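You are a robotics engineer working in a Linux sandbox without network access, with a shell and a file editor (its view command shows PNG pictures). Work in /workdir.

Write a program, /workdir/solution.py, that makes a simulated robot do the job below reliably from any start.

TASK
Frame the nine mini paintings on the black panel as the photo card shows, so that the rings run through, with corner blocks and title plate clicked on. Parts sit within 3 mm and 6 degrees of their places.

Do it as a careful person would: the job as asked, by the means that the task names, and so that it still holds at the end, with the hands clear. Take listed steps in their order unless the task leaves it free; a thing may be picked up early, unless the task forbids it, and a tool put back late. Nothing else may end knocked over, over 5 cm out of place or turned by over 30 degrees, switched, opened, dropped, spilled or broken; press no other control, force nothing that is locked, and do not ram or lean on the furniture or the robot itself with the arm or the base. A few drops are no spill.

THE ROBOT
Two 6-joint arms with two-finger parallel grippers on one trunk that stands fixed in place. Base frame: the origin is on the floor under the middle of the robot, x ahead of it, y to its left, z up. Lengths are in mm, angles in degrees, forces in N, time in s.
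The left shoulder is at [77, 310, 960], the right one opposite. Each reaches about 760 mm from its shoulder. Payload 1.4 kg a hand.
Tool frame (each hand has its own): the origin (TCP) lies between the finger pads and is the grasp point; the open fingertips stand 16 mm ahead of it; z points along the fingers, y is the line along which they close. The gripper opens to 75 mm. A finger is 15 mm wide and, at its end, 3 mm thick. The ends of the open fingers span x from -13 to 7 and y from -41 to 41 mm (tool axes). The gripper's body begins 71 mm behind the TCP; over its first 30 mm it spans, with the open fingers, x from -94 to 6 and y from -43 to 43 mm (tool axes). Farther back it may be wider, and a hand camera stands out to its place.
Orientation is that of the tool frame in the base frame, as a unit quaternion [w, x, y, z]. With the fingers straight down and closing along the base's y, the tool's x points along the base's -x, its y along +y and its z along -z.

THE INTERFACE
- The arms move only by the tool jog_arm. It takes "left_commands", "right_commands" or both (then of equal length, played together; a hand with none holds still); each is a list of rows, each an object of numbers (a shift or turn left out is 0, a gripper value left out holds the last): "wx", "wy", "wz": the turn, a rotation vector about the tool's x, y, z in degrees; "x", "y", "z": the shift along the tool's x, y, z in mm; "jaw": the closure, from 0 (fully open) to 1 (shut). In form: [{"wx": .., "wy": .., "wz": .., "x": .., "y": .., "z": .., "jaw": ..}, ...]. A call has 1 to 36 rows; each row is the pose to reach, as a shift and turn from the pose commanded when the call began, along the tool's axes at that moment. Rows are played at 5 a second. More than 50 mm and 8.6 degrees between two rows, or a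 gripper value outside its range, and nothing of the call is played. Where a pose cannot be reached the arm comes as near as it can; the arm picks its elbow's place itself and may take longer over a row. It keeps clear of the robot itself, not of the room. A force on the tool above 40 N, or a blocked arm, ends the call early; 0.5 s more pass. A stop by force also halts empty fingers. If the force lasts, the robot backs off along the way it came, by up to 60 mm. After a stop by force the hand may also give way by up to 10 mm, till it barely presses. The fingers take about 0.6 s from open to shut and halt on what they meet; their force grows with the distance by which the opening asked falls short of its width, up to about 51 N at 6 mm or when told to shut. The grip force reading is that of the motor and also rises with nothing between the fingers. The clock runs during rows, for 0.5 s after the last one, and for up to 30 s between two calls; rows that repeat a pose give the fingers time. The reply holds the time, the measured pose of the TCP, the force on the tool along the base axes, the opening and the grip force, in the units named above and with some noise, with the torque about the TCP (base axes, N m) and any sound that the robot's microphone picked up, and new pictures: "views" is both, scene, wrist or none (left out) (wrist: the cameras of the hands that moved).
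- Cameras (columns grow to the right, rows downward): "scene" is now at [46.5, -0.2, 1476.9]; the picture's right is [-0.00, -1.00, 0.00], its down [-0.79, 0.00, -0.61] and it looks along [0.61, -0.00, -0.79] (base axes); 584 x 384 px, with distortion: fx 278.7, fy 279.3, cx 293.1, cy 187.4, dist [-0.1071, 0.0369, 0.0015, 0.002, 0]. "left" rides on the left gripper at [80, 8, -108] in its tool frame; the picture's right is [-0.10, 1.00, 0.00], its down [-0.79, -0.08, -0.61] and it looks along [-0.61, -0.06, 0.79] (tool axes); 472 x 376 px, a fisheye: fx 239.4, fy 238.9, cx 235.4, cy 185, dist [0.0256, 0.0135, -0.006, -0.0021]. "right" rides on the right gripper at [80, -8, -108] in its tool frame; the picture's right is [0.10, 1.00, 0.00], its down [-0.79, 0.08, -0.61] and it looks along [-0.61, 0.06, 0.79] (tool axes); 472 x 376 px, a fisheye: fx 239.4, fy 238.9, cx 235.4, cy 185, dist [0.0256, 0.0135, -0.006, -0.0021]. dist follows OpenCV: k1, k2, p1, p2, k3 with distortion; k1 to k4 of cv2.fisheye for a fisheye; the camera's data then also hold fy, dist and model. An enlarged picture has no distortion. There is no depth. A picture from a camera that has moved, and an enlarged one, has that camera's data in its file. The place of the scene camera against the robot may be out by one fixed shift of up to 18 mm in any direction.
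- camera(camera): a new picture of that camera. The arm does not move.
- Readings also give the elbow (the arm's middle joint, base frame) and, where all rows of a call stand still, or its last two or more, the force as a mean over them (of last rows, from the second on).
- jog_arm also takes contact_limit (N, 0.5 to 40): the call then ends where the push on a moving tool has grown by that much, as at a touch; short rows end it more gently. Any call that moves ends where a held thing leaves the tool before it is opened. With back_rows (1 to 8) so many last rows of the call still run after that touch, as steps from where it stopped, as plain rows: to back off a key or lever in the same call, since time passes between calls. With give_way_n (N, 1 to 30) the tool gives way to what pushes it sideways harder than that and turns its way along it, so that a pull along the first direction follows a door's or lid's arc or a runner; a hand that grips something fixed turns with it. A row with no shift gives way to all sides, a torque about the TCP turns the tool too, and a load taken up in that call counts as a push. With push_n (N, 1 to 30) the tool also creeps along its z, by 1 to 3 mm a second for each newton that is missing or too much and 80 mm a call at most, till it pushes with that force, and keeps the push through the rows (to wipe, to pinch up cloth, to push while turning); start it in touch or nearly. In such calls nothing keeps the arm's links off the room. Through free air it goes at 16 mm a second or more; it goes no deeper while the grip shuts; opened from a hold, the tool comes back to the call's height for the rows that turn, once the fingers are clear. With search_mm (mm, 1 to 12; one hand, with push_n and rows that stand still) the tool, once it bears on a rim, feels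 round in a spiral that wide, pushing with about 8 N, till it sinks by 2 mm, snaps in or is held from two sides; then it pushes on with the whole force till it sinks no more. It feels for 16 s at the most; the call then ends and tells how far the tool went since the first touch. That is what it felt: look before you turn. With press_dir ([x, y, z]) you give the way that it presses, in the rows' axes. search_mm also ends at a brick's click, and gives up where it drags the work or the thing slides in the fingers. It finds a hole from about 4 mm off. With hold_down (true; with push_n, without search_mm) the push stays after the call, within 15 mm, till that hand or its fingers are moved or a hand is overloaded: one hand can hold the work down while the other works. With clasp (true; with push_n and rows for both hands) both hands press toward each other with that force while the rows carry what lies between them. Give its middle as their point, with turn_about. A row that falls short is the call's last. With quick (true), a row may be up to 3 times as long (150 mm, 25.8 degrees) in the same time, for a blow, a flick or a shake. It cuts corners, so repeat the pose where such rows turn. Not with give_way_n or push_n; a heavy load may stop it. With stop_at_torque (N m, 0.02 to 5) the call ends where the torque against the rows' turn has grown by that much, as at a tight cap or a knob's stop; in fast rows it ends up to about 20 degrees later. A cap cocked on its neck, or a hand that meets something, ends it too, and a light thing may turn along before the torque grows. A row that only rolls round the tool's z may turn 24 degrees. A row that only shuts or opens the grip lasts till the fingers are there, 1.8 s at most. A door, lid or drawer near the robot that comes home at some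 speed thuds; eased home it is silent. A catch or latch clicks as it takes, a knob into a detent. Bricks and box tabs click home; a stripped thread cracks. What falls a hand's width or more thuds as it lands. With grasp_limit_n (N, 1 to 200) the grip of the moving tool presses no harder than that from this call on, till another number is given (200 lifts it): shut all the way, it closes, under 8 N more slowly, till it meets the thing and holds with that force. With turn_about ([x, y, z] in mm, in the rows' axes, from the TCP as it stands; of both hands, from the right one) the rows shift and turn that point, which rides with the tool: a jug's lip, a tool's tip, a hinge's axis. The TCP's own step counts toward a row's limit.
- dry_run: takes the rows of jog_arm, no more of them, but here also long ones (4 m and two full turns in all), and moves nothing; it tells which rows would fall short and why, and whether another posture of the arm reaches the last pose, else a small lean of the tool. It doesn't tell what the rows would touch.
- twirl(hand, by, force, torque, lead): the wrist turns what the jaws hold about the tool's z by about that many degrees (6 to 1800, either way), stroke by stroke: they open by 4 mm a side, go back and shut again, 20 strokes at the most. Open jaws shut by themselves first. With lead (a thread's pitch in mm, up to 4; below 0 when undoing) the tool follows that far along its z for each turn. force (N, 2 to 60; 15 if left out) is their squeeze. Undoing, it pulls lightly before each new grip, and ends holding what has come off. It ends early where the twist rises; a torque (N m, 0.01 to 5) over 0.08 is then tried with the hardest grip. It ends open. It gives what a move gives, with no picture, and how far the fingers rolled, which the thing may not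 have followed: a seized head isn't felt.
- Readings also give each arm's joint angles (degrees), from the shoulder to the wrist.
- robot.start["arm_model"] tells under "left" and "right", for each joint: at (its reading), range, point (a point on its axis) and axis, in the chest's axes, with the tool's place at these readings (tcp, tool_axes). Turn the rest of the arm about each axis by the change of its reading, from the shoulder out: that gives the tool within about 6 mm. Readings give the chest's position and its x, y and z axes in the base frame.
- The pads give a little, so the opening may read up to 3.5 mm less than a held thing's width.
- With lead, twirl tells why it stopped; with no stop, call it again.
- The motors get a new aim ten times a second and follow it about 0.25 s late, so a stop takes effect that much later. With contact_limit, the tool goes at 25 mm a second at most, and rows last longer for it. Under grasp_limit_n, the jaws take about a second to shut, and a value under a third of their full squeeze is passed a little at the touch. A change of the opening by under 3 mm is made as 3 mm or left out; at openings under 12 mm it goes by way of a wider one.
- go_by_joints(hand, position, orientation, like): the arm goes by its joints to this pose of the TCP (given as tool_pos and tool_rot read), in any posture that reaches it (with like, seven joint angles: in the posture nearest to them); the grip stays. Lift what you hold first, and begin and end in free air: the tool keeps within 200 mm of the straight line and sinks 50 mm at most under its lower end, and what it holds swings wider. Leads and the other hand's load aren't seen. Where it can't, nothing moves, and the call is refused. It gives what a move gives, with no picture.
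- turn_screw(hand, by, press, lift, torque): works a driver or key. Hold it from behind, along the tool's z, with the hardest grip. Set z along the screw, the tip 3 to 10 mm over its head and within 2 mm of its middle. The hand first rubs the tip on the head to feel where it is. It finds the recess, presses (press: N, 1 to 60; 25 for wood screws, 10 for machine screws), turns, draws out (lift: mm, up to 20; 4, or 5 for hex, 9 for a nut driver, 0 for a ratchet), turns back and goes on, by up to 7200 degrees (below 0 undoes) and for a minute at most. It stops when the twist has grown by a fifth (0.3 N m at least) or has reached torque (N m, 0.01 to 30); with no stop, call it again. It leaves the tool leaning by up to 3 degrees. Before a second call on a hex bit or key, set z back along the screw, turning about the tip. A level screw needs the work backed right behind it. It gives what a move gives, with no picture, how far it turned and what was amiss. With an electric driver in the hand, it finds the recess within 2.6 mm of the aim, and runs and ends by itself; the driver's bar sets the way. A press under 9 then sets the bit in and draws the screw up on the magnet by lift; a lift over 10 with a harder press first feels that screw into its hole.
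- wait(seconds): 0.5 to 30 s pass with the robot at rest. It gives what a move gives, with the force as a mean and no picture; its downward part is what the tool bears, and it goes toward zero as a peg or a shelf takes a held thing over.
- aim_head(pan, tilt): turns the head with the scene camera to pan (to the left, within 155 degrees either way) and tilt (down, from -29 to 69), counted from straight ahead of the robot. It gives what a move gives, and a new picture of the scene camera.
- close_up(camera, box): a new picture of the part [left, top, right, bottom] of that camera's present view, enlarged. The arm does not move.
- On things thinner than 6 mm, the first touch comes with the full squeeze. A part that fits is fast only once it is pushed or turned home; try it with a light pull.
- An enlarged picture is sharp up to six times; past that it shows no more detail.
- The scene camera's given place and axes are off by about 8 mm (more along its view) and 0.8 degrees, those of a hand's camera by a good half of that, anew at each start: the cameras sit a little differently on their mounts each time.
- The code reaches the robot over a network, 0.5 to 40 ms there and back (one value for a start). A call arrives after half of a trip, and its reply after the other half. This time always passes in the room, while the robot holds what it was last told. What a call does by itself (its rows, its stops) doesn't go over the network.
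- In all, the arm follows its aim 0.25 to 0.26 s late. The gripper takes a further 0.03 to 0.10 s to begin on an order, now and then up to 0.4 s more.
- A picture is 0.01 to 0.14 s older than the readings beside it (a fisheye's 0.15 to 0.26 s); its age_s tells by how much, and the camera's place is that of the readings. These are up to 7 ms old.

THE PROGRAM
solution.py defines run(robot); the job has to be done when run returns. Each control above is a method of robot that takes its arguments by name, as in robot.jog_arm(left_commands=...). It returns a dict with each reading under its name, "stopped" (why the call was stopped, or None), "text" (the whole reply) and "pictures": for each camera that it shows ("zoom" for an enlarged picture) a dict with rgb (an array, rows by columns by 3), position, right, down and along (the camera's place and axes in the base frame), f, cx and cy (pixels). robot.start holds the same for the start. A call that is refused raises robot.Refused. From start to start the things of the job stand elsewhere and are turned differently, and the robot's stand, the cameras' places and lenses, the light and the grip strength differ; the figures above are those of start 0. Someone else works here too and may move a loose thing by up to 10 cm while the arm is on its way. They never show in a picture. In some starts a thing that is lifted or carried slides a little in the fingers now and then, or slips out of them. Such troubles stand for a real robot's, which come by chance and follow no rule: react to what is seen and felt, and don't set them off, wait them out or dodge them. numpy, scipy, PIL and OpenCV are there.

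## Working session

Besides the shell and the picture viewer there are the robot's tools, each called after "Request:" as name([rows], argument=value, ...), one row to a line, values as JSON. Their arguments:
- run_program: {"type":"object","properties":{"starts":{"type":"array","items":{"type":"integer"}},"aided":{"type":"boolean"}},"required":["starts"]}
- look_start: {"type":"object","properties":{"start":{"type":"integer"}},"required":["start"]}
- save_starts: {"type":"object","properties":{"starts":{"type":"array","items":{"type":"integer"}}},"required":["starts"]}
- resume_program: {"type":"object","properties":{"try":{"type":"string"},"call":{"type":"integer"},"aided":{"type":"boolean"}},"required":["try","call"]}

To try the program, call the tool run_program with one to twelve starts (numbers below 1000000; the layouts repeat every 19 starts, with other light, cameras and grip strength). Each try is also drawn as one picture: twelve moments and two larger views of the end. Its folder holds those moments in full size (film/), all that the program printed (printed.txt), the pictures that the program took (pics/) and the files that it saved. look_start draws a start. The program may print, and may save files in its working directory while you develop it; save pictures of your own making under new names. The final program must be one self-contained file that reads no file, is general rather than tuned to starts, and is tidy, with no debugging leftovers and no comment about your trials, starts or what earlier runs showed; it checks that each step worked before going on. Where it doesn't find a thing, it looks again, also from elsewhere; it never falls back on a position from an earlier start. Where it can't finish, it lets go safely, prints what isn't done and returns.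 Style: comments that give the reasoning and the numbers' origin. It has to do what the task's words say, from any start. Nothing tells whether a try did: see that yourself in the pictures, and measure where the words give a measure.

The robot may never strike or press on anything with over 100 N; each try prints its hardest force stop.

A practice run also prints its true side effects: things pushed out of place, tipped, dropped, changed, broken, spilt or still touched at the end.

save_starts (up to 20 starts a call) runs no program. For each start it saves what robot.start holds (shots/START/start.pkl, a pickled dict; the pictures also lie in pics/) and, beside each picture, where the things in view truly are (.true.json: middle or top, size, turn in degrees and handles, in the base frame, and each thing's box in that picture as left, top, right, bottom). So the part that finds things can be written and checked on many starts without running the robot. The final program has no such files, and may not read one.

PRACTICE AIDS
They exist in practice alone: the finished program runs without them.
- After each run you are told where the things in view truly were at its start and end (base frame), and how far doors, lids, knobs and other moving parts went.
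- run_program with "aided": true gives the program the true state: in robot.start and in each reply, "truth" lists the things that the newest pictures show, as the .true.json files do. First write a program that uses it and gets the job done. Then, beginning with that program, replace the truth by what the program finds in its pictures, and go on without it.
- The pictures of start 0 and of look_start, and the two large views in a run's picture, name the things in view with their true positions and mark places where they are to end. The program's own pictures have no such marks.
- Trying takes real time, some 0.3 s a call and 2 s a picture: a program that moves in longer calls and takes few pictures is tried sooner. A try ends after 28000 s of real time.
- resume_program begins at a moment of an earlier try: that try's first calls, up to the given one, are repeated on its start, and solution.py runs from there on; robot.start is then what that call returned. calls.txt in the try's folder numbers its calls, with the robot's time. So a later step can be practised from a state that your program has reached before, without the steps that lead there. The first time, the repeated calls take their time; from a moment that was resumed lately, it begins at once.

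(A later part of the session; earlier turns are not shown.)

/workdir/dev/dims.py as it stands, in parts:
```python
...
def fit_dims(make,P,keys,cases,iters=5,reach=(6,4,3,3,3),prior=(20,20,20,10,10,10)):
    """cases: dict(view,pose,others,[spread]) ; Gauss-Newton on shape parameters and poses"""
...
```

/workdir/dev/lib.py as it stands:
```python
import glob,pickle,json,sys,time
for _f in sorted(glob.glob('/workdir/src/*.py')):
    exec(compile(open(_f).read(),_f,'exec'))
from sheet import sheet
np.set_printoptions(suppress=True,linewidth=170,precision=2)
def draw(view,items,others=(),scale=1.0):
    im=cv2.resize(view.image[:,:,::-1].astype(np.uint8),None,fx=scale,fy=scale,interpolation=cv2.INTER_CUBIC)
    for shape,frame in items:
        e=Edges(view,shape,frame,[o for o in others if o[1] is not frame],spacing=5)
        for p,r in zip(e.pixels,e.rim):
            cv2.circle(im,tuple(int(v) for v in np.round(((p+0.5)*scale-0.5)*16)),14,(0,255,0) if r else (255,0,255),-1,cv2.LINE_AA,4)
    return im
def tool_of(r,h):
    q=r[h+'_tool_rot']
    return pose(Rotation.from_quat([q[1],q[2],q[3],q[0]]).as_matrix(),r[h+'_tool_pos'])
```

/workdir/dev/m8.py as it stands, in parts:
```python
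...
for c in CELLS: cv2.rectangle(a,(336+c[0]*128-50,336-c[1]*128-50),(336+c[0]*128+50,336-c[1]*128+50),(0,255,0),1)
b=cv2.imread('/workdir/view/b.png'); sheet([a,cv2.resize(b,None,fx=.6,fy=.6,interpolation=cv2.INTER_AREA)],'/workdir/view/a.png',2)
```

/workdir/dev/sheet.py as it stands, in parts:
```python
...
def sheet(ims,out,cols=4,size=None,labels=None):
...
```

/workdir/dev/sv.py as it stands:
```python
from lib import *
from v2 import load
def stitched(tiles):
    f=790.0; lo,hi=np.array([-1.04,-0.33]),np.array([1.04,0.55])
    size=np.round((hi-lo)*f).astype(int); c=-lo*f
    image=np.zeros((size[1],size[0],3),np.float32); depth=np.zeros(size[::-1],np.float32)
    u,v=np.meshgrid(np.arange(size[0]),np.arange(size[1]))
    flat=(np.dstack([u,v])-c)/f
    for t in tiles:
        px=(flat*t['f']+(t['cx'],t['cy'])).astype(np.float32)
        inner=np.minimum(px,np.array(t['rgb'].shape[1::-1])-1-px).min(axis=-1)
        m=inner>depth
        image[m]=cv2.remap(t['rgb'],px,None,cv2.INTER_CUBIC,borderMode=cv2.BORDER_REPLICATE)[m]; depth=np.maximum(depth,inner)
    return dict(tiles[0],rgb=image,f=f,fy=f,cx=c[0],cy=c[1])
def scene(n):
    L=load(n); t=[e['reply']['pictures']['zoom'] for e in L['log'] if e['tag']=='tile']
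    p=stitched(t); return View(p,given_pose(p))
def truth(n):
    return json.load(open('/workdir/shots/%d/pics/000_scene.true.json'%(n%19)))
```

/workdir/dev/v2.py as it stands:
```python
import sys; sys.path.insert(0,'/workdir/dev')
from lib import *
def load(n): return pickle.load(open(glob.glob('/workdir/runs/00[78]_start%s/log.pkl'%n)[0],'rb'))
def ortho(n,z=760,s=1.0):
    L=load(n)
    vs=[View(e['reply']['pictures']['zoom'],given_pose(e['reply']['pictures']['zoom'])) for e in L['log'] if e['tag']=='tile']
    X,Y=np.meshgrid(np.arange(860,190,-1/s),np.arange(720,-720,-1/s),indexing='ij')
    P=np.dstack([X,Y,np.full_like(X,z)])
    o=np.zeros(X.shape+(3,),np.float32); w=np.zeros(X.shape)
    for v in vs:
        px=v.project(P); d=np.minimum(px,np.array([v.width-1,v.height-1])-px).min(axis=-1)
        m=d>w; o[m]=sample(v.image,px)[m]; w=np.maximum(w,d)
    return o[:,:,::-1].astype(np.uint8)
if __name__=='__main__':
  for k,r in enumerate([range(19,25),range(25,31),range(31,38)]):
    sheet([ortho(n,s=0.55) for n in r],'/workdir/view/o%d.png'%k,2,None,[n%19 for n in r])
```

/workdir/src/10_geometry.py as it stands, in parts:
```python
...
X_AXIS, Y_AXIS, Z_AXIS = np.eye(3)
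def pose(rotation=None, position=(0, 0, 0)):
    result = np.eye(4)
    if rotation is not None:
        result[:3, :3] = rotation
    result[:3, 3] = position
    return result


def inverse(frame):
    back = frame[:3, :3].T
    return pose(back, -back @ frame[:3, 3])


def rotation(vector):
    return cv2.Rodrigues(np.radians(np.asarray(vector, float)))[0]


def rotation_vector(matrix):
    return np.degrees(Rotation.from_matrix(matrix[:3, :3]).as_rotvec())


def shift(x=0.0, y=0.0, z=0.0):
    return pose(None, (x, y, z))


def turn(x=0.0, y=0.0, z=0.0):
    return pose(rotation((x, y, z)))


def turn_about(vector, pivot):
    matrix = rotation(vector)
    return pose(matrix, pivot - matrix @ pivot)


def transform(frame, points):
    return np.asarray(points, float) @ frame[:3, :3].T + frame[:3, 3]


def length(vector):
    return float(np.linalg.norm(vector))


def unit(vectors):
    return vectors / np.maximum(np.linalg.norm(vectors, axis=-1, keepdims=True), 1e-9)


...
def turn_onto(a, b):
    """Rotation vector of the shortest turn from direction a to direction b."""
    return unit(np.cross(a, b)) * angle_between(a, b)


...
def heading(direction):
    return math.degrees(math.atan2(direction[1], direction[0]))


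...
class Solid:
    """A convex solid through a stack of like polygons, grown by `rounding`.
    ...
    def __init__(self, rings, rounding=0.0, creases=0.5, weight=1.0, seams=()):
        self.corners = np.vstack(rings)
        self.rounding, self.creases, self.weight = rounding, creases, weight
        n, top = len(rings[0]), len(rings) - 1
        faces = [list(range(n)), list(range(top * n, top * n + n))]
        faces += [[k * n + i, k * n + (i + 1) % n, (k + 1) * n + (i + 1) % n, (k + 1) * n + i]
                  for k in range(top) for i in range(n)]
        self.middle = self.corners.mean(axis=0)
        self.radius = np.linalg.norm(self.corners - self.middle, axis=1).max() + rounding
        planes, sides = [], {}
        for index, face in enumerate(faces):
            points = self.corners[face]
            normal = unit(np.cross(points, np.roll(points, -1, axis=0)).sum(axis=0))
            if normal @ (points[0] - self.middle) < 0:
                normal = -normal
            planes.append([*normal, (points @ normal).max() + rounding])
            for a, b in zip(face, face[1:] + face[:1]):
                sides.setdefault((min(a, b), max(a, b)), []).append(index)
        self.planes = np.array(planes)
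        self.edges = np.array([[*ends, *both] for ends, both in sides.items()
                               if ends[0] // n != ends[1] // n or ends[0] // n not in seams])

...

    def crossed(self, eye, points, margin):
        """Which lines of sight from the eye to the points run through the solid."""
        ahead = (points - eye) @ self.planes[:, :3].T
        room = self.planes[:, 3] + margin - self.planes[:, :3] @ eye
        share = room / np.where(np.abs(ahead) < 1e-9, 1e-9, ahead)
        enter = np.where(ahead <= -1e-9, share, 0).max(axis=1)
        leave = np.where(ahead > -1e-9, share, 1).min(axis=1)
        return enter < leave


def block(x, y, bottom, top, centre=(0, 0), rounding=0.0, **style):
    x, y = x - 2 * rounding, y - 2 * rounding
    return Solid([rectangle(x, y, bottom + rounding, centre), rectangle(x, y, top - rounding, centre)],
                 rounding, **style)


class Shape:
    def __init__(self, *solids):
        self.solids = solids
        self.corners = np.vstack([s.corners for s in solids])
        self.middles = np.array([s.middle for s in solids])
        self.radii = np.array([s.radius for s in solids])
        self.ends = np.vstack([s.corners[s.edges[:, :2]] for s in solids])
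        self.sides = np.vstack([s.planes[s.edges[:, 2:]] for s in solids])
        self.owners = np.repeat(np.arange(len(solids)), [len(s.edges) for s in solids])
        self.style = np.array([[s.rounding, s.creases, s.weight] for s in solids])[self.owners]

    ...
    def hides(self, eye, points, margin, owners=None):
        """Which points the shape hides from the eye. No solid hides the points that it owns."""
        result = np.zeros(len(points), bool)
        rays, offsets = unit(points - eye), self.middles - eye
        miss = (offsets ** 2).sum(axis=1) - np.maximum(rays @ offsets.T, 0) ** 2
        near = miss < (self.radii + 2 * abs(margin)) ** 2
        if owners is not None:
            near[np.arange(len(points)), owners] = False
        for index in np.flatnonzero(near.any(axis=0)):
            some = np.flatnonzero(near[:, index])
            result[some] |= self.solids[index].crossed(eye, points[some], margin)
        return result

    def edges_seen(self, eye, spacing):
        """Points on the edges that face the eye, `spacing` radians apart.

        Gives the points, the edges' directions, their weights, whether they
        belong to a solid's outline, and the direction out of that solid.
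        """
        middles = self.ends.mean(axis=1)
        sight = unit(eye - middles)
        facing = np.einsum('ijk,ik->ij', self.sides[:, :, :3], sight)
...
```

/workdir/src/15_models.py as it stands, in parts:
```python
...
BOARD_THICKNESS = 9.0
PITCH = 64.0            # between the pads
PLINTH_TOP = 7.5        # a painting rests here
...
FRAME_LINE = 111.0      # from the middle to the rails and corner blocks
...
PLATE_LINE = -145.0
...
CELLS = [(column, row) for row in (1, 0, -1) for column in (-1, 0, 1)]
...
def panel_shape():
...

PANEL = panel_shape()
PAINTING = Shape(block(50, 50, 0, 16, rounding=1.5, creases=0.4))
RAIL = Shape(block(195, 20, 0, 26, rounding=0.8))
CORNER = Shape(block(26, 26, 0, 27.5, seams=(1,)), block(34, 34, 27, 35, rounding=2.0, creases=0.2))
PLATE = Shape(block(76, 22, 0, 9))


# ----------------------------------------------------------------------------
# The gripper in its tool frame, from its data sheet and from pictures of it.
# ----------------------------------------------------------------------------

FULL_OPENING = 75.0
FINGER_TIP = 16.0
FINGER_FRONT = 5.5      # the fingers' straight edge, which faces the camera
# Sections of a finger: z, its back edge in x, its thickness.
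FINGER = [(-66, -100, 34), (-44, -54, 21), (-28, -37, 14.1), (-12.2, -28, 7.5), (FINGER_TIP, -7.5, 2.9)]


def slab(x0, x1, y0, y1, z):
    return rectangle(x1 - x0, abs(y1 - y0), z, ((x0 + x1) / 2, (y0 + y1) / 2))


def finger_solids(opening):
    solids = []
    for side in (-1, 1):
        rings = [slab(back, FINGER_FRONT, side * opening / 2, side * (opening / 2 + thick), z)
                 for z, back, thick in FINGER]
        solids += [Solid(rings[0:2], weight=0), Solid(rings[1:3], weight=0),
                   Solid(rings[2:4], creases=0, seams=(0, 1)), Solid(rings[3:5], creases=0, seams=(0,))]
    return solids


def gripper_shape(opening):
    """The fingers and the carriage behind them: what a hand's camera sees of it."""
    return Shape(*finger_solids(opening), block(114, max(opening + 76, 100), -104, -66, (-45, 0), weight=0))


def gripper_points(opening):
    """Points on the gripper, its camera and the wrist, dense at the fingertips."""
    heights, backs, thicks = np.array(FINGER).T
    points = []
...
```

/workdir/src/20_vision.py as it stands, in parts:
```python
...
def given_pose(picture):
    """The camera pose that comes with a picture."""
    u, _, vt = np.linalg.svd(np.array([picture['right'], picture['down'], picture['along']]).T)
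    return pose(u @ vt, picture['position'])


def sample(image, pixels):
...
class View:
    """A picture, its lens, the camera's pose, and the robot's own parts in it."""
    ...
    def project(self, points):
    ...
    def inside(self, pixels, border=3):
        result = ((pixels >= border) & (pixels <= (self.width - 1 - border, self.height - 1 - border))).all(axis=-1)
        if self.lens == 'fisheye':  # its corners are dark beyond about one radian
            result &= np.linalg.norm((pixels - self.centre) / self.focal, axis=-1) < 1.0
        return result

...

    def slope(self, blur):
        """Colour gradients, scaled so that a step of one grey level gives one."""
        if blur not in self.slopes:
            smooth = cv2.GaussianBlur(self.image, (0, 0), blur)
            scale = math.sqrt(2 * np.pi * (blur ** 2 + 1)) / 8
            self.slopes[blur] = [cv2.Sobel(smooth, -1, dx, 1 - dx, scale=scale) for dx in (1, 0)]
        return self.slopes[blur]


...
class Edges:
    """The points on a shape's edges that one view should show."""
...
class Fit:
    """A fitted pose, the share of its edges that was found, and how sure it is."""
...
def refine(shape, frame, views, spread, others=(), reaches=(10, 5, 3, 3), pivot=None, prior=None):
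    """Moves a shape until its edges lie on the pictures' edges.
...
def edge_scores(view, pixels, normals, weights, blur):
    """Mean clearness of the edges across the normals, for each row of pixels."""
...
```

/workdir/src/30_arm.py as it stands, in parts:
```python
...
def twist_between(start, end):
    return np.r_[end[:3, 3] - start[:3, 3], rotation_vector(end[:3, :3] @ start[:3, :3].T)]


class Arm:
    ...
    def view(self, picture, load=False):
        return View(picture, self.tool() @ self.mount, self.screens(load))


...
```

```bash
cd /workdir
python - <<'E'
s=open('src/10_geometry.py').read()
a=s.index("    def crossed(self, eye, points, margin):"); b=s.index("def block(")
s=s[:a]+'''    def entry(self, starts, ends, margin):
        """The share of its way at which each line enters the solid; one where it misses."""
        ahead = (ends - starts) @ self.planes[:, :3].T
        room = self.planes[:, 3] + margin - starts @ self.planes[:, :3].T
        share = room / np.where(np.abs(ahead) < 1e-9, 1e-9, ahead)
        enter = np.where(ahead <= -1e-9, share, 0).max(axis=1)
        leave = np.where(ahead > -1e-9, share, 1).min(axis=1)
        return np.where(enter < leave, enter, 1.0)

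    def moved(self, frame):
        return Solid([transform(frame, ring) for ring in self.rings],
                     self.rounding, self.creases, self.weight, self.seams)

    def hull(self):
        """Corners of the solid with its rounding."""
        return self.corners + self.rounding * np.sign(self.corners - self.middle)


'''+s[b:]
s=s.replace("        self.corners = np.vstack(rings)\n","        self.rings, self.seams, self.corners = rings, seams, np.vstack(rings)\n")
s=s.replace("result[some] |= self.solids[index].crossed(eye, points[some], margin)","result[some] |= self.solids[index].entry(eye, points[some], margin) < 1")
s=s.replace("self.corners = np.vstack([s.corners for s in solids])","self.corners = np.vstack([s.hull() for s in solids])")
s=s.replace('''    def edges_seen(self, eye, spacing):''','''    def skin(self, spacing):
        """Points along all edges."""
        points = []
        for solid in self.solids:
            for a, b in solid.hull()[solid.edges[:, :2]]:
                points.append(np.linspace(a, b, math.ceil(length(b - a) / spacing) + 1))
        return np.unique(np.vstack(points).round(3), axis=0)

    def edges_seen(self, eye, spacing):''')
open('src/10_geometry.py','w').write(s)

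s=open('src/15_models.py').read()
a=s.index("PANEL = panel_shape()"); b=s.index("# ----",a)
s=s[:a]+'''PANEL = panel_shape()
BOARD = Shape(block(260, 300, 0, BOARD_THICKNESS))


class Kind:
    """A kind of part.

    `alike` is the turn about its upright axis after which its shape is the same,
    `same` the one after which it also fits its seat again; `lyings` are the other
    ways in which it can lie on a table.
    """

    def __init__(self, name, shape, seats, alike, same, lyings=()):
        self.name, self.shape, self.seats, self.alike, self.same = name, shape, seats, alike, same
        self.size = np.ptp(shape.corners, axis=0)
        self.middle = np.array([0, 0, self.size[2] / 2])
        self.skin = shape.skin(4.0)
        self.lyings = lyings


PAINTING = Kind('painting', Shape(block(50, 50, 0, 16, rounding=1.5, creases=0.4)),
                [shift(PITCH * column, PITCH * row, PLINTH_TOP) for column, row in CELLS], 90, 360)
RAIL = Kind('rail', Shape(block(195, 20, 0, 26, rounding=0.8)),
            [turn(z=90 * k) @ shift(y=FRAME_LINE) for k in range(4)], 180, 180, [turn(x=90)])
# On its side a corner block rests on the edges of its cap and of its stem, 8 degrees off level.
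CORNER = Kind('corner block', Shape(block(26, 26, 0, 27, seams=(1,)),
                                    block(34, 34, 26.5, 35, rounding=2.0, creases=0.2)),
              [turn(z=90 * k) @ shift(FRAME_LINE, FRAME_LINE) for k in range(4)], 90, 90,
              [turn(x=82), turn(x=180)])
PLATE = Kind('title plate', Shape(block(80, 22, 0, 9.5)), [shift(y=PLATE_LINE)], 180, 360)
KINDS = (PAINTING, PLATE, CORNER, RAIL)


class Part:
    """One part: where it is, which picture of the card it bears, and which seat it sits on."""

    def __init__(self, kind, frame, cell=None):
        self.kind, self.shape, self.pose, self.cell = kind, kind.shape, frame, cell
        self.seat = None

    def middle(self):
        return transform(self.pose, self.kind.middle)

    def __str__(self):
        return self.kind.name if self.cell is None else f'{self.kind.name} {self.cell + 1}'


'''+s[b:]
open('src/15_models.py','w').write(s)

s=open('src/20_vision.py').read()
s=s.replace('''    def slope(self, blur):''','''    def outline(self, shape, frame):
        """The pixels that a shape covers."""
        mask = np.zeros((self.height, self.width), np.uint8)
        for solid in shape.solids:
            corners = np.clip(self.project(transform(frame, solid.hull())), -3000, 3000)
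            cv2.fillConvexPoly(mask, cv2.convexHull(np.round(corners * 8).astype(np.int32)), 1, shift=3)
        return mask > 0

    def flat(self, frame, width, height, step):
        """The colours of a rectangle about a frame's origin, with its y upward."""
        x, y = (np.arange(step / 2 - side / 2, side / 2, step) for side in (width, height))
        points = transform(frame, np.dstack([*np.meshgrid(x, -y), np.zeros((len(y), len(x)))]))
        pixels = self.project(points)
        blur = max(0.4 * length(pixels[0, 1] - pixels[0, 0]), 0.3)
        return sample(cv2.GaussianBlur(self.image, (0, 0), blur), pixels)

    def slope(self, blur):''')
open('src/20_vision.py','w').write(s)
E
cat > src/40_card.py <<'E'
# ----------------------------------------------------------------------------
# Colours, and the photo card.
# ----------------------------------------------------------------------------

def tints(colours, grey):
    """Redness, yellowness and lightness against a grey, as logarithms, so that shade tells little."""
    red, green, blue = np.moveaxis(np.log((np.maximum(colours, 0) + 10) / (np.asarray(grey) + 10)), -1, 0)
    return red - green, green - blue, (red + green + blue) / 3


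def ramp(values, low, high):
    return np.clip((values - low) / (high - low), 0, 1)


def standardised(values):
    return unit((values - values.mean()).ravel())


class Card:
    """The photo card: a drawing of the finished panel, in the panel's own proportions."""

    DRAWING = np.array([[-128.0, 128, 0], [128, 128, 0], [128, -160, 0], [-128, -160, 0]])
    FOOT = np.array([0, -176.0, 0])  # the white margin below the drawing is 16 wide

    def __init__(self, view, frame):
        # `frame` lays the drawing at full size on the lines of sight through it.
        self.frame, self.eye = frame, view.camera[:3, 3]
        self.white = np.median(view.flat(frame @ shift(y=136), 200, 6, 3), axis=(0, 1))
        self.cells = [self.hues(view.flat(frame @ shift(*seat[:2, 3]), 44, 44, 4), self.white)
                      for seat in PAINTING.seats]
        self.title = None

    @classmethod
    def find(cls, view):
        """The dark quadrilateral that has nine coloured cells with black between them, or None."""
        grey = np.log(cv2.GaussianBlur(view.image, (0, 0), 0.7).mean(axis=2) + 10)
        lens = np.array([[view.f, 0, view.centre[0]], [0, view.f, view.centre[1]], [0, 0, 1]])
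        ticks = np.abs((np.arange(-94, 96, 4) + PITCH / 2) % PITCH - PITCH / 2) < 25
        pattern = standardised(np.outer(ticks, ticks).astype(float))
        best, found = 0.6, None
        for level in np.linspace(*np.percentile(grey, (1, 80)), 14):
            for contour in cv2.findContours(np.uint8(grey < level), cv2.RETR_LIST, cv2.CHAIN_APPROX_SIMPLE)[0]:
                corners = cv2.approxPolyDP(cv2.convexHull(contour), 4, True)[:, 0].astype(float)
                if len(corners) != 4 or cv2.contourArea(contour) < (0.12 * view.f) ** 2:
                    continue
                corners = corners[np.argsort(np.arctan2(*(corners - corners.mean(axis=0)).T[::-1]))]
                _, vector, place = cv2.solvePnP(cls.DRAWING, corners, lens, None, flags=cv2.SOLVEPNP_SQPNP)
                frame = view.camera @ pose(cv2.Rodrigues(vector)[0], place[:, 0])
                likeness = pattern @ standardised(np.log(view.flat(frame, 192, 192, 4).max(axis=2) + 10))
                if likeness > best:
                    best, found = likeness, frame
        return None if found is None else cls(view, found)

    def obstacle(self, level):
        """The card and the room behind it, where its stand is. Its foot is on the table."""
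        foot = transform(self.frame, self.FOOT)
        scale = (self.eye[2] - level) / (self.eye[2] - foot[2])
        size = 320 * scale
        frame = pose(self.frame[:3, :3], self.eye + scale * (foot - self.eye))
        return Shape(block(size + 8, size + 8, -40, 4, (0, size / 2))), frame

    @staticmethod
    def hues(colours, grey):
        """Hue as a direction, which glare leaves alone; white and grey are the third axis."""
        red, yellow, _ = tints(colours, grey)
        return unit(np.dstack([red, yellow, np.full_like(red, 0.25)]))

    def likeness(self, view, frame, grey):
        """How like a painting's face is to each cell, for each quarter turn of its frame."""
        face = self.hues(view.flat(frame @ shift(z=PAINTING.size[2]), 44, 44, 4), grey)
        return np.array([[(cell * np.rot90(face, -k)).sum(axis=2).mean() for k in range(4)] for cell in self.cells])
E
cat > src/45_bench.py <<'E'
# ----------------------------------------------------------------------------
# The table and what is on it, as the head's camera shows them.
# ----------------------------------------------------------------------------

def stitched(tiles):
    """One picture from enlarged parts of the same view."""
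    f = float(np.median([tile['f'] for tile in tiles]))
    spans = [(np.array([(0, 0), tile['rgb'].shape[1::-1]]) - (tile['cx'], tile['cy'])) / tile['f'] for tile in tiles]
    low, high = np.min(spans, axis=0)[0], np.max(spans, axis=0)[1]
    flat = np.dstack(np.meshgrid(*(np.arange(a, b, 1 / f) for a, b in zip(low, high))))
    image, depth = np.zeros((*flat.shape[:2], 3), np.uint8), np.full(flat.shape[:2], -np.inf)
    for tile in tiles:
        pixels = np.float32(flat * tile['f'] + (tile['cx'], tile['cy']))
        inner = np.minimum(pixels, np.array(tile['rgb'].shape[1::-1]) - 1 - pixels).min(axis=2)
        part = cv2.remap(tile['rgb'], pixels, None, cv2.INTER_CUBIC, borderMode=cv2.BORDER_REPLICATE)
        image[inner > depth], depth = part[inner > depth], np.maximum(depth, inner)
    return dict(tiles[0], rgb=image, f=f, fy=f, cx=-low[0] * f, cy=-low[1] * f)


def table_grid(level, step):
    """Level points over all that the arms can reach."""
    x, y = np.meshgrid(np.arange(120, 920, step), np.arange(-860, 860, step), indexing='ij')
    return np.dstack([x, y, np.full(x.shape, level)]).astype(float)


def patches(view, evidence, level, size, count, margin=0.0):
    """Level rectangles that hold more of the evidence than a band round them: (middle, yaw)."""
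    step = float(np.clip(min(size) / 10, 2, 6))
    grid = table_grid(level, step)
    pixels = view.project(grid)
    top = sample(cv2.GaussianBlur(np.float32(evidence), (0, 0), 0.4 * step), pixels)[..., 0]
    band = max(8.0, min(size) / 12)
    reach = math.ceil((math.hypot(*size) / 2 + margin + 2 * band) / step)
    offsets = np.dstack(np.meshgrid(*[np.arange(-reach, reach + 1) * step] * 2, indexing='ij'))

    def outside(points, yaw):
        return (np.abs(points @ rotation((0, 0, yaw))[:2, :2]) - np.array(size) / 2).max(axis=-1)

    best, yaws = np.zeros(top.shape, np.float32), np.zeros(top.shape)
    for yaw in np.arange(0, 90 if size[0] == size[1] else 180, 3 if max(size) > 150 else 15):
        beyond = outside(offsets, yaw)
        inner, ring = ramp(beyond, step / 2, -step / 2), (beyond > margin) & (beyond < margin + band)
        response = cv2.filter2D(top, -1, np.float32(inner / inner.sum() - ring / ring.sum()))
        yaws[response > best], best = yaw, np.maximum(best, response)
    best[~view.inside(pixels)] = 0
    found = []
    while len(found) < count and best.max() > 0.04:
        peak = np.unravel_index(best.argmax(), best.shape)
        found.append((grid[peak], yaws[peak]))
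        best[outside(grid[..., :2] - grid[peak][:2], yaws[peak]) < min(size) / 3] = 0
    return found


class Survey:
    """A view of the whole table, with each pixel's evidence for each kind of thing.

    The limits lie between the tints of the materials: redness and yellowness are
    about 0.2 and 0.4 for the boards, 0.3 and 0.55 for the rails, 0.3 and 0.2 for
    the corner blocks, and 0.2 and 0.85 for the brass.
    """

    def __init__(self, view, level):
        self.view = view
        smooth = cv2.GaussianBlur(view.image, (0, 0), 0.8)
        colours = sample(smooth, view.project(table_grid(level, 8)[25:85, 45:170])).reshape(-1, 3)
        red, yellow, light = tints(colours, 100)
        # The table's grey fills most of the view; the rest is warmer or darker.
        plain = (red + yellow < np.median(red + yellow)) & (light > np.percentile(light, 30))
        self.grey = np.median(colours[plain], axis=0)
        red, yellow, light = tints(smooth, self.grey)
        dark = ramp(light, -0.35, -0.7)
        paint = np.max([ramp(-red, 0.06, 0.2), ramp(-yellow, 0.06, 0.2), ramp(red, 0.5, 0.65) * (1 - dark),
                        ramp(yellow - 3 * red, 0.3, 0.6), ramp(red - 2 * yellow, 0.2, 0.35) * (1 - dark)], axis=0)
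        self.dark = dark
        self.wood = ramp(red + yellow, 0.15, 0.4) * (1 - dark)
        self.evidence = {
            PAINTING: paint,
            PLATE: ramp(yellow - red, 0.3, 0.55) * ramp(red, -0.1, 0) * (1 - dark),
            CORNER: dark * ramp(red, 0.08, 0.18) * ramp(yellow - red, 0.2, 0.1),
            RAIL: ramp(red + yellow, 0.1, 1.1) * ramp(yellow - red, -0.05, 0.1) * (1 - paint)}

    def share(self, kind, frame):
        """The mean evidence within a part's outline."""
        covered = self.view.outline(kind.shape, frame)
        return float(self.evidence[kind][covered].mean()) if covered.any() else 0.0

    def search(self, shape, frames, reach, count):
        """The best of these poses, each slid over the level by up to `reach` (x, y) to meet edges."""
        found = []
        for frame in frames:
            edges = Edges(self.view, shape, frame, (), spacing=4.0)
            if len(edges.points) < 8:
                continue
            some = slice(None, None, 1 + len(edges.points) // 90)
            ticks = [np.linspace(-r, r, 2 * min(math.ceil(r / 2), 10) + 1) for r in reach]
            yaw = heading(frame[:3, 0])
            moves = np.array(list(itertools.product(*ticks, [0]))) @ rotation((0, 0, yaw)).T
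            pixels = self.view.project(edges.points[some] + moves[:, None])
            scores = edge_scores(self.view, pixels, edges.normals[some], edges.weights[some], 1.2)
            found.append((scores.max(), shift(*moves[scores.argmax()]) @ frame))
        return [frame for _, frame in sorted(found, key=lambda item: -item[0])[:count]]


def levelled(frame):
    return pose(rotation(turn_onto(frame[:3, 2], Z_AXIS)) @ frame[:3, :3], frame[:3, 3])


def find_panel(survey, shape, levels, spread):
    fits = []
    for level in levels:
        for middle, yaw in patches(survey.view, survey.dark, level, (256, 288), 2):
            frames = [shift(*middle) @ turn(z=yaw + extra) @ shift(y=16) for extra in range(0, 360, 90)]
            fits += [refine(shape, frame, [survey.view], spread)
                     for frame in survey.search(shape, frames, (18, 18), 1)]
    return max(fits, key=lambda fit: fit.support, default=Fit(None))
E
cd dev && cat > t1.py <<'E'
from sv import *
for n in range(19,38):
    t0=time.time(); v=scene(n); S=Survey(v,750)
    f=find_panel(S,PANEL,[750],[20,20,40,2,2,5])
    T=truth(n)['things'][0]; G=shift(*T['centre'][:2],750)@turn(z=T['yaw'])@shift(0,16,0)
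    fix=turn_about(turn_onto(f.pose[:3,2],Z_AXIS),v.camera[:3,3]); v.camera=fix@v.camera; P=fix@f.pose
    bs=[]
    for m,yaw in patches(v,S.wood,P[2,3]-1,(260,300),3):
        fr=S.search(BOARD,[shift(m[0],m[1],P[2,3]-10)@turn(z=yaw+d) for d in(-3,0,3)],(12,12),1)
        if fr: bs.append(refine(BOARD,fr[0],[v],[10,10,30,3,3,5]))
    L=load(n); p=[e['reply']['pictures']['zoom'] for e in L['log'] if e['tag']=='card'][0]
    c=Card.find(View(p,fix@given_pose(p)))
    print(n%19,round(f.support,2),twist_between(G,f.pose),[(round(b.support,2),(b.pose[2,3]-P[2,3]+10).round(1),rotation_vector(b.pose@inverse(levelled(b.pose)))[:2]) for b in bs[:2]],[round(b.support,2) for b in bs[2:]],c and c.obstacle(P[2,3]-10)[1][:2,3],round(time.time()-t0,1))
E
python t1.py
```

```text
0 0.8 [ 7.98 12.29  4.83  0.85 -0.11  0.04] [(0.78, np.float64(-8.3), array([-0.52,  0.48])), (0.71, np.float64(-11.6), array([0.38, 0.12]))] [0.3] [788.49 -89.36] 1.1
1 0.81 [12.73  1.34  0.02 -0.24 -0.5   0.34] [(0.67, np.float64(-8.1), array([0.49, 0.46])), (0.58, np.float64(2.1), array([1.74, 1.28]))] [0.5] [782.49  24.72] 1.0
2 0.37 [-55.2   -1.94  22.4   -2.87   2.45 -90.55] [(0.76, np.float64(-11.4), array([ 0.2 , -3.84])), (0.7, np.float64(-9.9), array([ 0.12, -4.22]))] [0.45] [778.17 119.49] 1.0
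3 0.77 [-25.59  -8.98   9.9   -0.46   1.02   0.14] [(0.71, np.float64(-6.5), array([-0.37,  0.42])), (0.74, np.float64(-10.3), array([ 0.35, -0.03]))] [0.5] None 1.0
4 0.78 [ 3.55 -5.03 14.15 -0.63 -0.36 -0.3 ] [(0.71, np.float64(-11.7), array([ 0.07, -0.13])), (0.72, np.float64(-9.4), array([0.24, 0.3 ]))] [0.59] [770.87 -69.69] 1.0
5 0.79 [ 0.05  6.03 14.16  0.16  0.06  0.66] [(0.81, np.float64(-4.6), array([-0.09, -0.09])), (0.7, np.float64(-3.3), array([ 0.14, -0.11]))] [0.25] [695.09   9.57] 1.0
6 0.78 [-2.99  3.7  -4.33  0.24  0.38  0.23] [(0.73, np.float64(-9.4), array([0.19, 0.1 ])), (0.71, np.float64(-7.5), array([-0.52,  0.35]))] [0.7] [ 720.78 -148.  ] 1.0
7 0.76 [-1.43 13.67 22.66  0.09 -0.14  0.56] [(0.77, np.float64(-9.7), array([-0.23,  0.27])), (0.69, np.float64(-9.5), array([-0.36, -1.11]))] [0.55] [770.23  48.14] 1.0
8 0.79 [-0.73  2.2   6.34  0.24  0.49  0.47] [(0.8, np.float64(-8.4), array([-0.22,  0.39])), (0.73, np.float64(-12.4), array([-0.13, -0.09]))] [0.52] [774.4  127.01] 1.0
9 0.81 [-0.12  1.17  1.59 -0.35  0.64  0.71] [(0.71, np.float64(-0.5), array([ 0.54, -0.82])), (0.74, np.float64(-5.8), array([0.19, 0.77]))] [0.38] [ 767.28 -163.37] 1.0
10 0.8 [13.79  0.5   2.22 -0.48 -0.64  0.79] [(0.73, np.float64(-8.3), array([-0.42,  0.22])), (0.78, np.float64(-8.9), array([0.12, 0.39]))] [0.72] [ 730.15 -149.2 ] 0.9
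11 0.8 [ 8.7  15.05  4.1   1.02  0.22  0.29] [(0.74, np.float64(-9.2), array([0.57, 0.33])), (0.65, np.float64(-6.5), array([ 1.58, -1.55]))] [0.58] [785.56   5.14] 1.0
12 0.79 [-10.72  14.24   4.84   0.36   0.49   0.1 ] [(0.75, np.float64(-4.9), array([ 0.03, -0.33])), (0.68, np.float64(-9.6), array([ 0.49, -0.63]))] [0.48] [692.18  72.57] 1.0
13 0.45 [-15.19   5.65  14.45  -0.1    6.63  -0.15] [(0.57, np.float64(-18.6), array([ 2.16, -5.15])), (0.61, np.float64(-7.1), array([-0.46, -3.2 ]))] [0.38] [852.94  41.26] 1.0
14 0.33 [-47.07  -1.03  -3.17   1.25   1.16  89.84] [(0.72, np.float64(15.1), array([ 0.  , -1.42])), (0.51, np.float64(-7.5), array([-0.46, -1.27]))] [0.25] [761.36  24.5 ] 1.0
15 0.76 [ 6.35 -2.78  9.95 -0.26 -0.44  0.28] [(0.77, np.float64(-8.7), array([-0.11,  0.26])), (0.68, np.float64(-11.1), array([-0.22, -0.12]))] [0.49] [727.29 134.1 ] 1.0
16 0.31 [-33.96  14.76  17.66   4.83   2.15  90.82] [(0.69, np.float64(-10.8), array([-0.87, -4.83])), (0.55, np.float64(-6.0), array([ 0.37, -5.06]))] [0.59] [856.29  -4.54] 1.0
17 0.8 [-0.76 -4.36 17.33 -0.36 -0.14  0.31] [(0.7, np.float64(-5.6), array([-0.4 ,  0.79])), (0.63, np.float64(-9.5), array([-0.62, -1.11]))] [0.5] [765.25 105.89] 1.0
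18 0.79 [ 0.57 -5.83 20.37 -0.4  -0.05 -0.34] [(0.67, np.float64(-1.9), array([ 0.21, -0.04])), (0.65, np.float64(-4.6), array([-0.7 , -0.28]))] [0.49] [680.39 -87.3 ] 1.0
```

```bash
cd /workdir/dev && python - <<'E'
from sv import *
ims=[]
for n in (21,32,33,35):
    v=scene(n); S=Survey(v,750); T=truth(n)['things'][0]
    print(T['centre'],T['yaw'],[(m[:2],y) for m,y in patches(v,S.dark,750,(256,288),4)])
    ims.append(cv2.cvtColor((S.dark*255).astype(np.uint8),8))
L=load(22); p=[e['reply']['pictures']['zoom'] for e in L['log'] if e['tag']=='card'][0]; ims.append(p['rgb'][:,:,::-1])
sheet(ims,'/workdir/view/a.png',3,500)
E
```

```text
[522.0, 78.0, 754.0] -90.0 [(array([504.,  82.]), np.float64(0.0)), (array([ 480., -860.]), np.float64(0.0)), (array([660., 856.]), np.float64(0.0)), (array([870., 118.]), np.float64(0.0))]
[568.0, -10.0, 754.0] -90.0 [(array([546., -14.]), np.float64(0.0)), (array([918.,  40.]), np.float64(90.0)), (array([606., 742.]), np.float64(90.0)), (array([ 168., -452.]), np.float64(0.0))]
[518.0, -10.0, 754.0] -90.0 [(array([492., -26.]), np.float64(0.0)), (array([870.,  22.]), np.float64(87.0)), (array([138., 454.]), np.float64(90.0)), (array([144., 142.]), np.float64(90.0))]
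[534.0, 17.0, 754.0] -91.0 [(array([906.,  16.]), np.float64(0.0)), (array([528.,  34.]), np.float64(0.0)), (array([ 522., -860.]), np.float64(84.0)), (array([186., 364.]), np.float64(0.0))]
```

View /workdir/view/a.png

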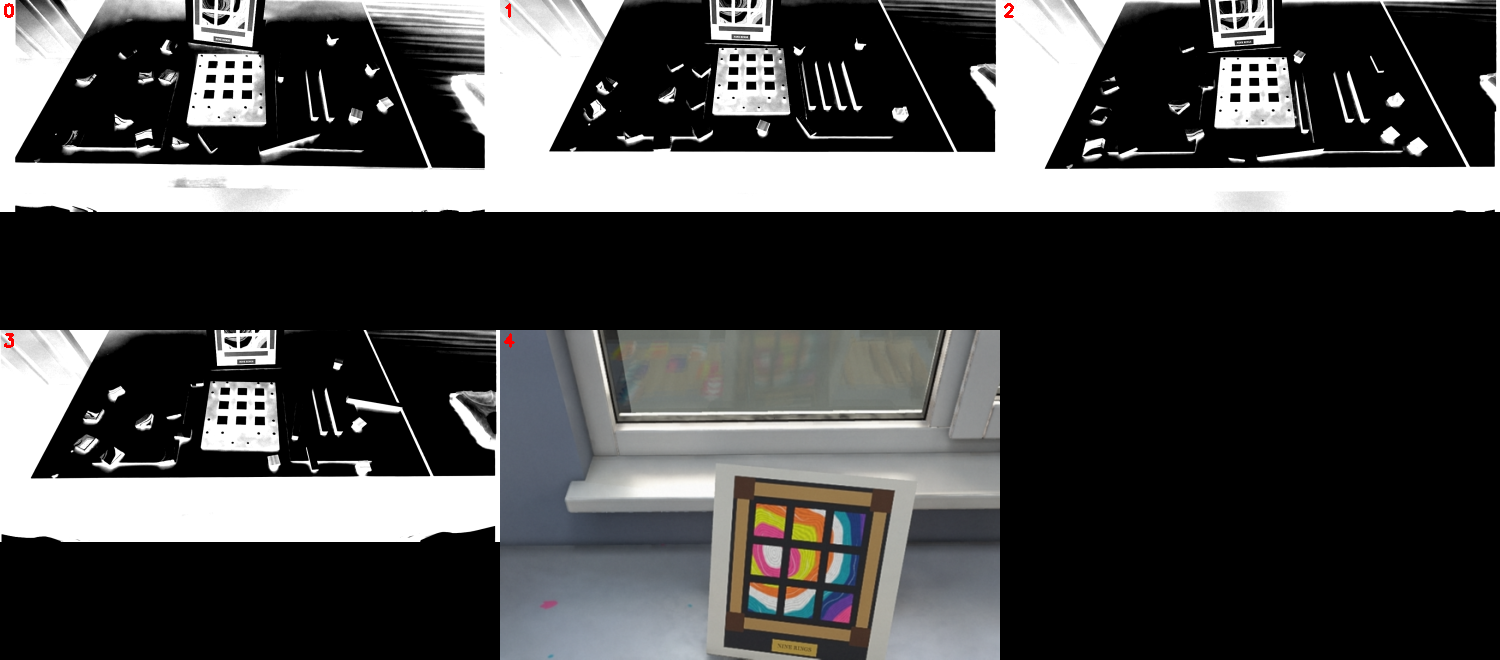

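```bash
cd /workdir && python - <<'E'
s=open('src/45_bench.py').read()
s=s.replace("for frame in survey.search(shape, frames, (18, 18), 1)]","for frame in survey.search(shape, frames, (18, 18), 4)]")
s=s.replace("dark = ramp(light, -0.35, -0.7)","dark = ramp(light, -0.3, -0.6)")
open('src/45_bench.py','w').write(s)
E
cd dev && cat > t1.py <<'E'
from sv import *
from dims import *
cases=[];pc=[]
for n in range(19,38):
    t0=time.time(); v=scene(n); S=Survey(v,750)
    f=find_panel(S,PANEL,[750],[20,20,40,2,2,5])
    T=truth(n)['things'][0]; G=shift(*T['centre'][:2],750)@turn(z=T['yaw'])@shift(0,16,0)
    fix=turn_about(turn_onto(f.pose[:3,2],Z_AXIS),v.camera[:3,3]); v.camera=fix@v.camera; P=fix@f.pose
    for m,yaw in patches(v,S.wood,P[2,3]-1,(260,300),2):
        fr=S.search(BOARD,[shift(m[0],m[1],P[2,3]-10)@turn(z=yaw+d) for d in(-3,0,3)],(12,12),1)
        cases.append(dict(view=v,pose=fr[0],spread=[10,10,.1,.05,.05,5]))
    pc.append(dict(view=v,pose=P))
    print(n%19,round(f.support,2),twist_between(G,f.pose),np.sqrt(np.diag(f.covariance)),round(time.time()-t0,1))
fit_dims(lambda P:Shape(block(P['a'],P['b'],9-P['h'],9)),dict(a=260,b=300,h=9),['a','b','h'],cases,reach=(8,6,4,3,3))
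E
python t1.py
```

```text
0 0.8 [ 7.98 12.29  4.83  0.85 -0.11  0.04] [0.57 0.11 0.75 0.16 0.13 0.08] 1.2
1 0.81 [12.73  1.34  0.02 -0.24 -0.5   0.34] [0.55 0.16 0.76 0.15 0.13 0.07] 1.1
2 0.38 [ -53.36   -1.86   20.48   -3.08    1.37 -179.96] [0.69 0.18 1.08 0.28 0.2  0.13] 1.1
3 0.77 [-25.59  -8.98   9.9   -0.46   1.02   0.14] [0.42 0.13 0.67 0.16 0.13 0.06] 1.1
4 0.78 [ 3.55 -5.03 14.15 -0.63 -0.36 -0.3 ] [0.58 0.13 0.77 0.16 0.13 0.08] 1.1
5 0.79 [ 0.05  6.03 14.16  0.16  0.06  0.66] [0.46 0.1  0.67 0.16 0.13 0.07] 1.1
6 0.78 [-2.99  3.7  -4.33  0.24  0.38  0.23] [0.48 0.15 0.73 0.16 0.14 0.07] 1.1
7 0.76 [-1.43 13.67 22.66  0.09 -0.14  0.56] [0.54 0.14 0.72 0.15 0.13 0.07] 1.1
8 0.79 [-0.73  2.2   6.34  0.24  0.49  0.47] [0.54 0.13 0.75 0.15 0.13 0.08] 1.0
9 0.81 [-0.12  1.17  1.59 -0.35  0.64  0.71] [0.56 0.21 0.77 0.15 0.13 0.07] 1.1
10 0.8 [13.79  0.5   2.22 -0.48 -0.64  0.79] [0.5  0.15 0.72 0.16 0.14 0.07] 1.1
11 0.8 [ 8.7  15.05  4.1   1.02  0.22  0.29] [0.58 0.11 0.76 0.16 0.13 0.08] 1.1
12 0.79 [-10.72  14.24   4.84   0.36   0.49   0.1 ] [0.44 0.11 0.68 0.16 0.13 0.07] 1.1
13 0.45 [-15.19   5.65  14.45  -0.1    6.63  -0.15] [0.88 0.18 1.2  0.25 0.17 0.12] 1.1
14 0.41 [ -63.71   -3.64   25.04   -4.48   -0.32 -179.71] [0.61 0.14 0.99 0.26 0.19 0.11] 1.1
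15 0.76 [ 6.35 -2.78  9.95 -0.26 -0.44  0.28] [0.48 0.13 0.71 0.16 0.13 0.07] 1.1
16 0.39 [ 1.98 15.13 11.53  2.77  6.55  1.35] [0.85 0.21 1.2  0.27 0.18 0.12] 1.1
17 0.8 [-0.76 -4.36 17.32 -0.36 -0.14  0.31] [0.56 0.18 0.74 0.15 0.13 0.07] 1.1
18 0.79 [ 0.57 -5.83 20.37 -0.4  -0.05 -0.34] [0.38 0.11 0.62 0.16 0.13 0.06] 1.1
0.72 {'a': (258.33, 0.07), 'b': (299.02, 0.11), 'h': (4.75, 0.2)}
```

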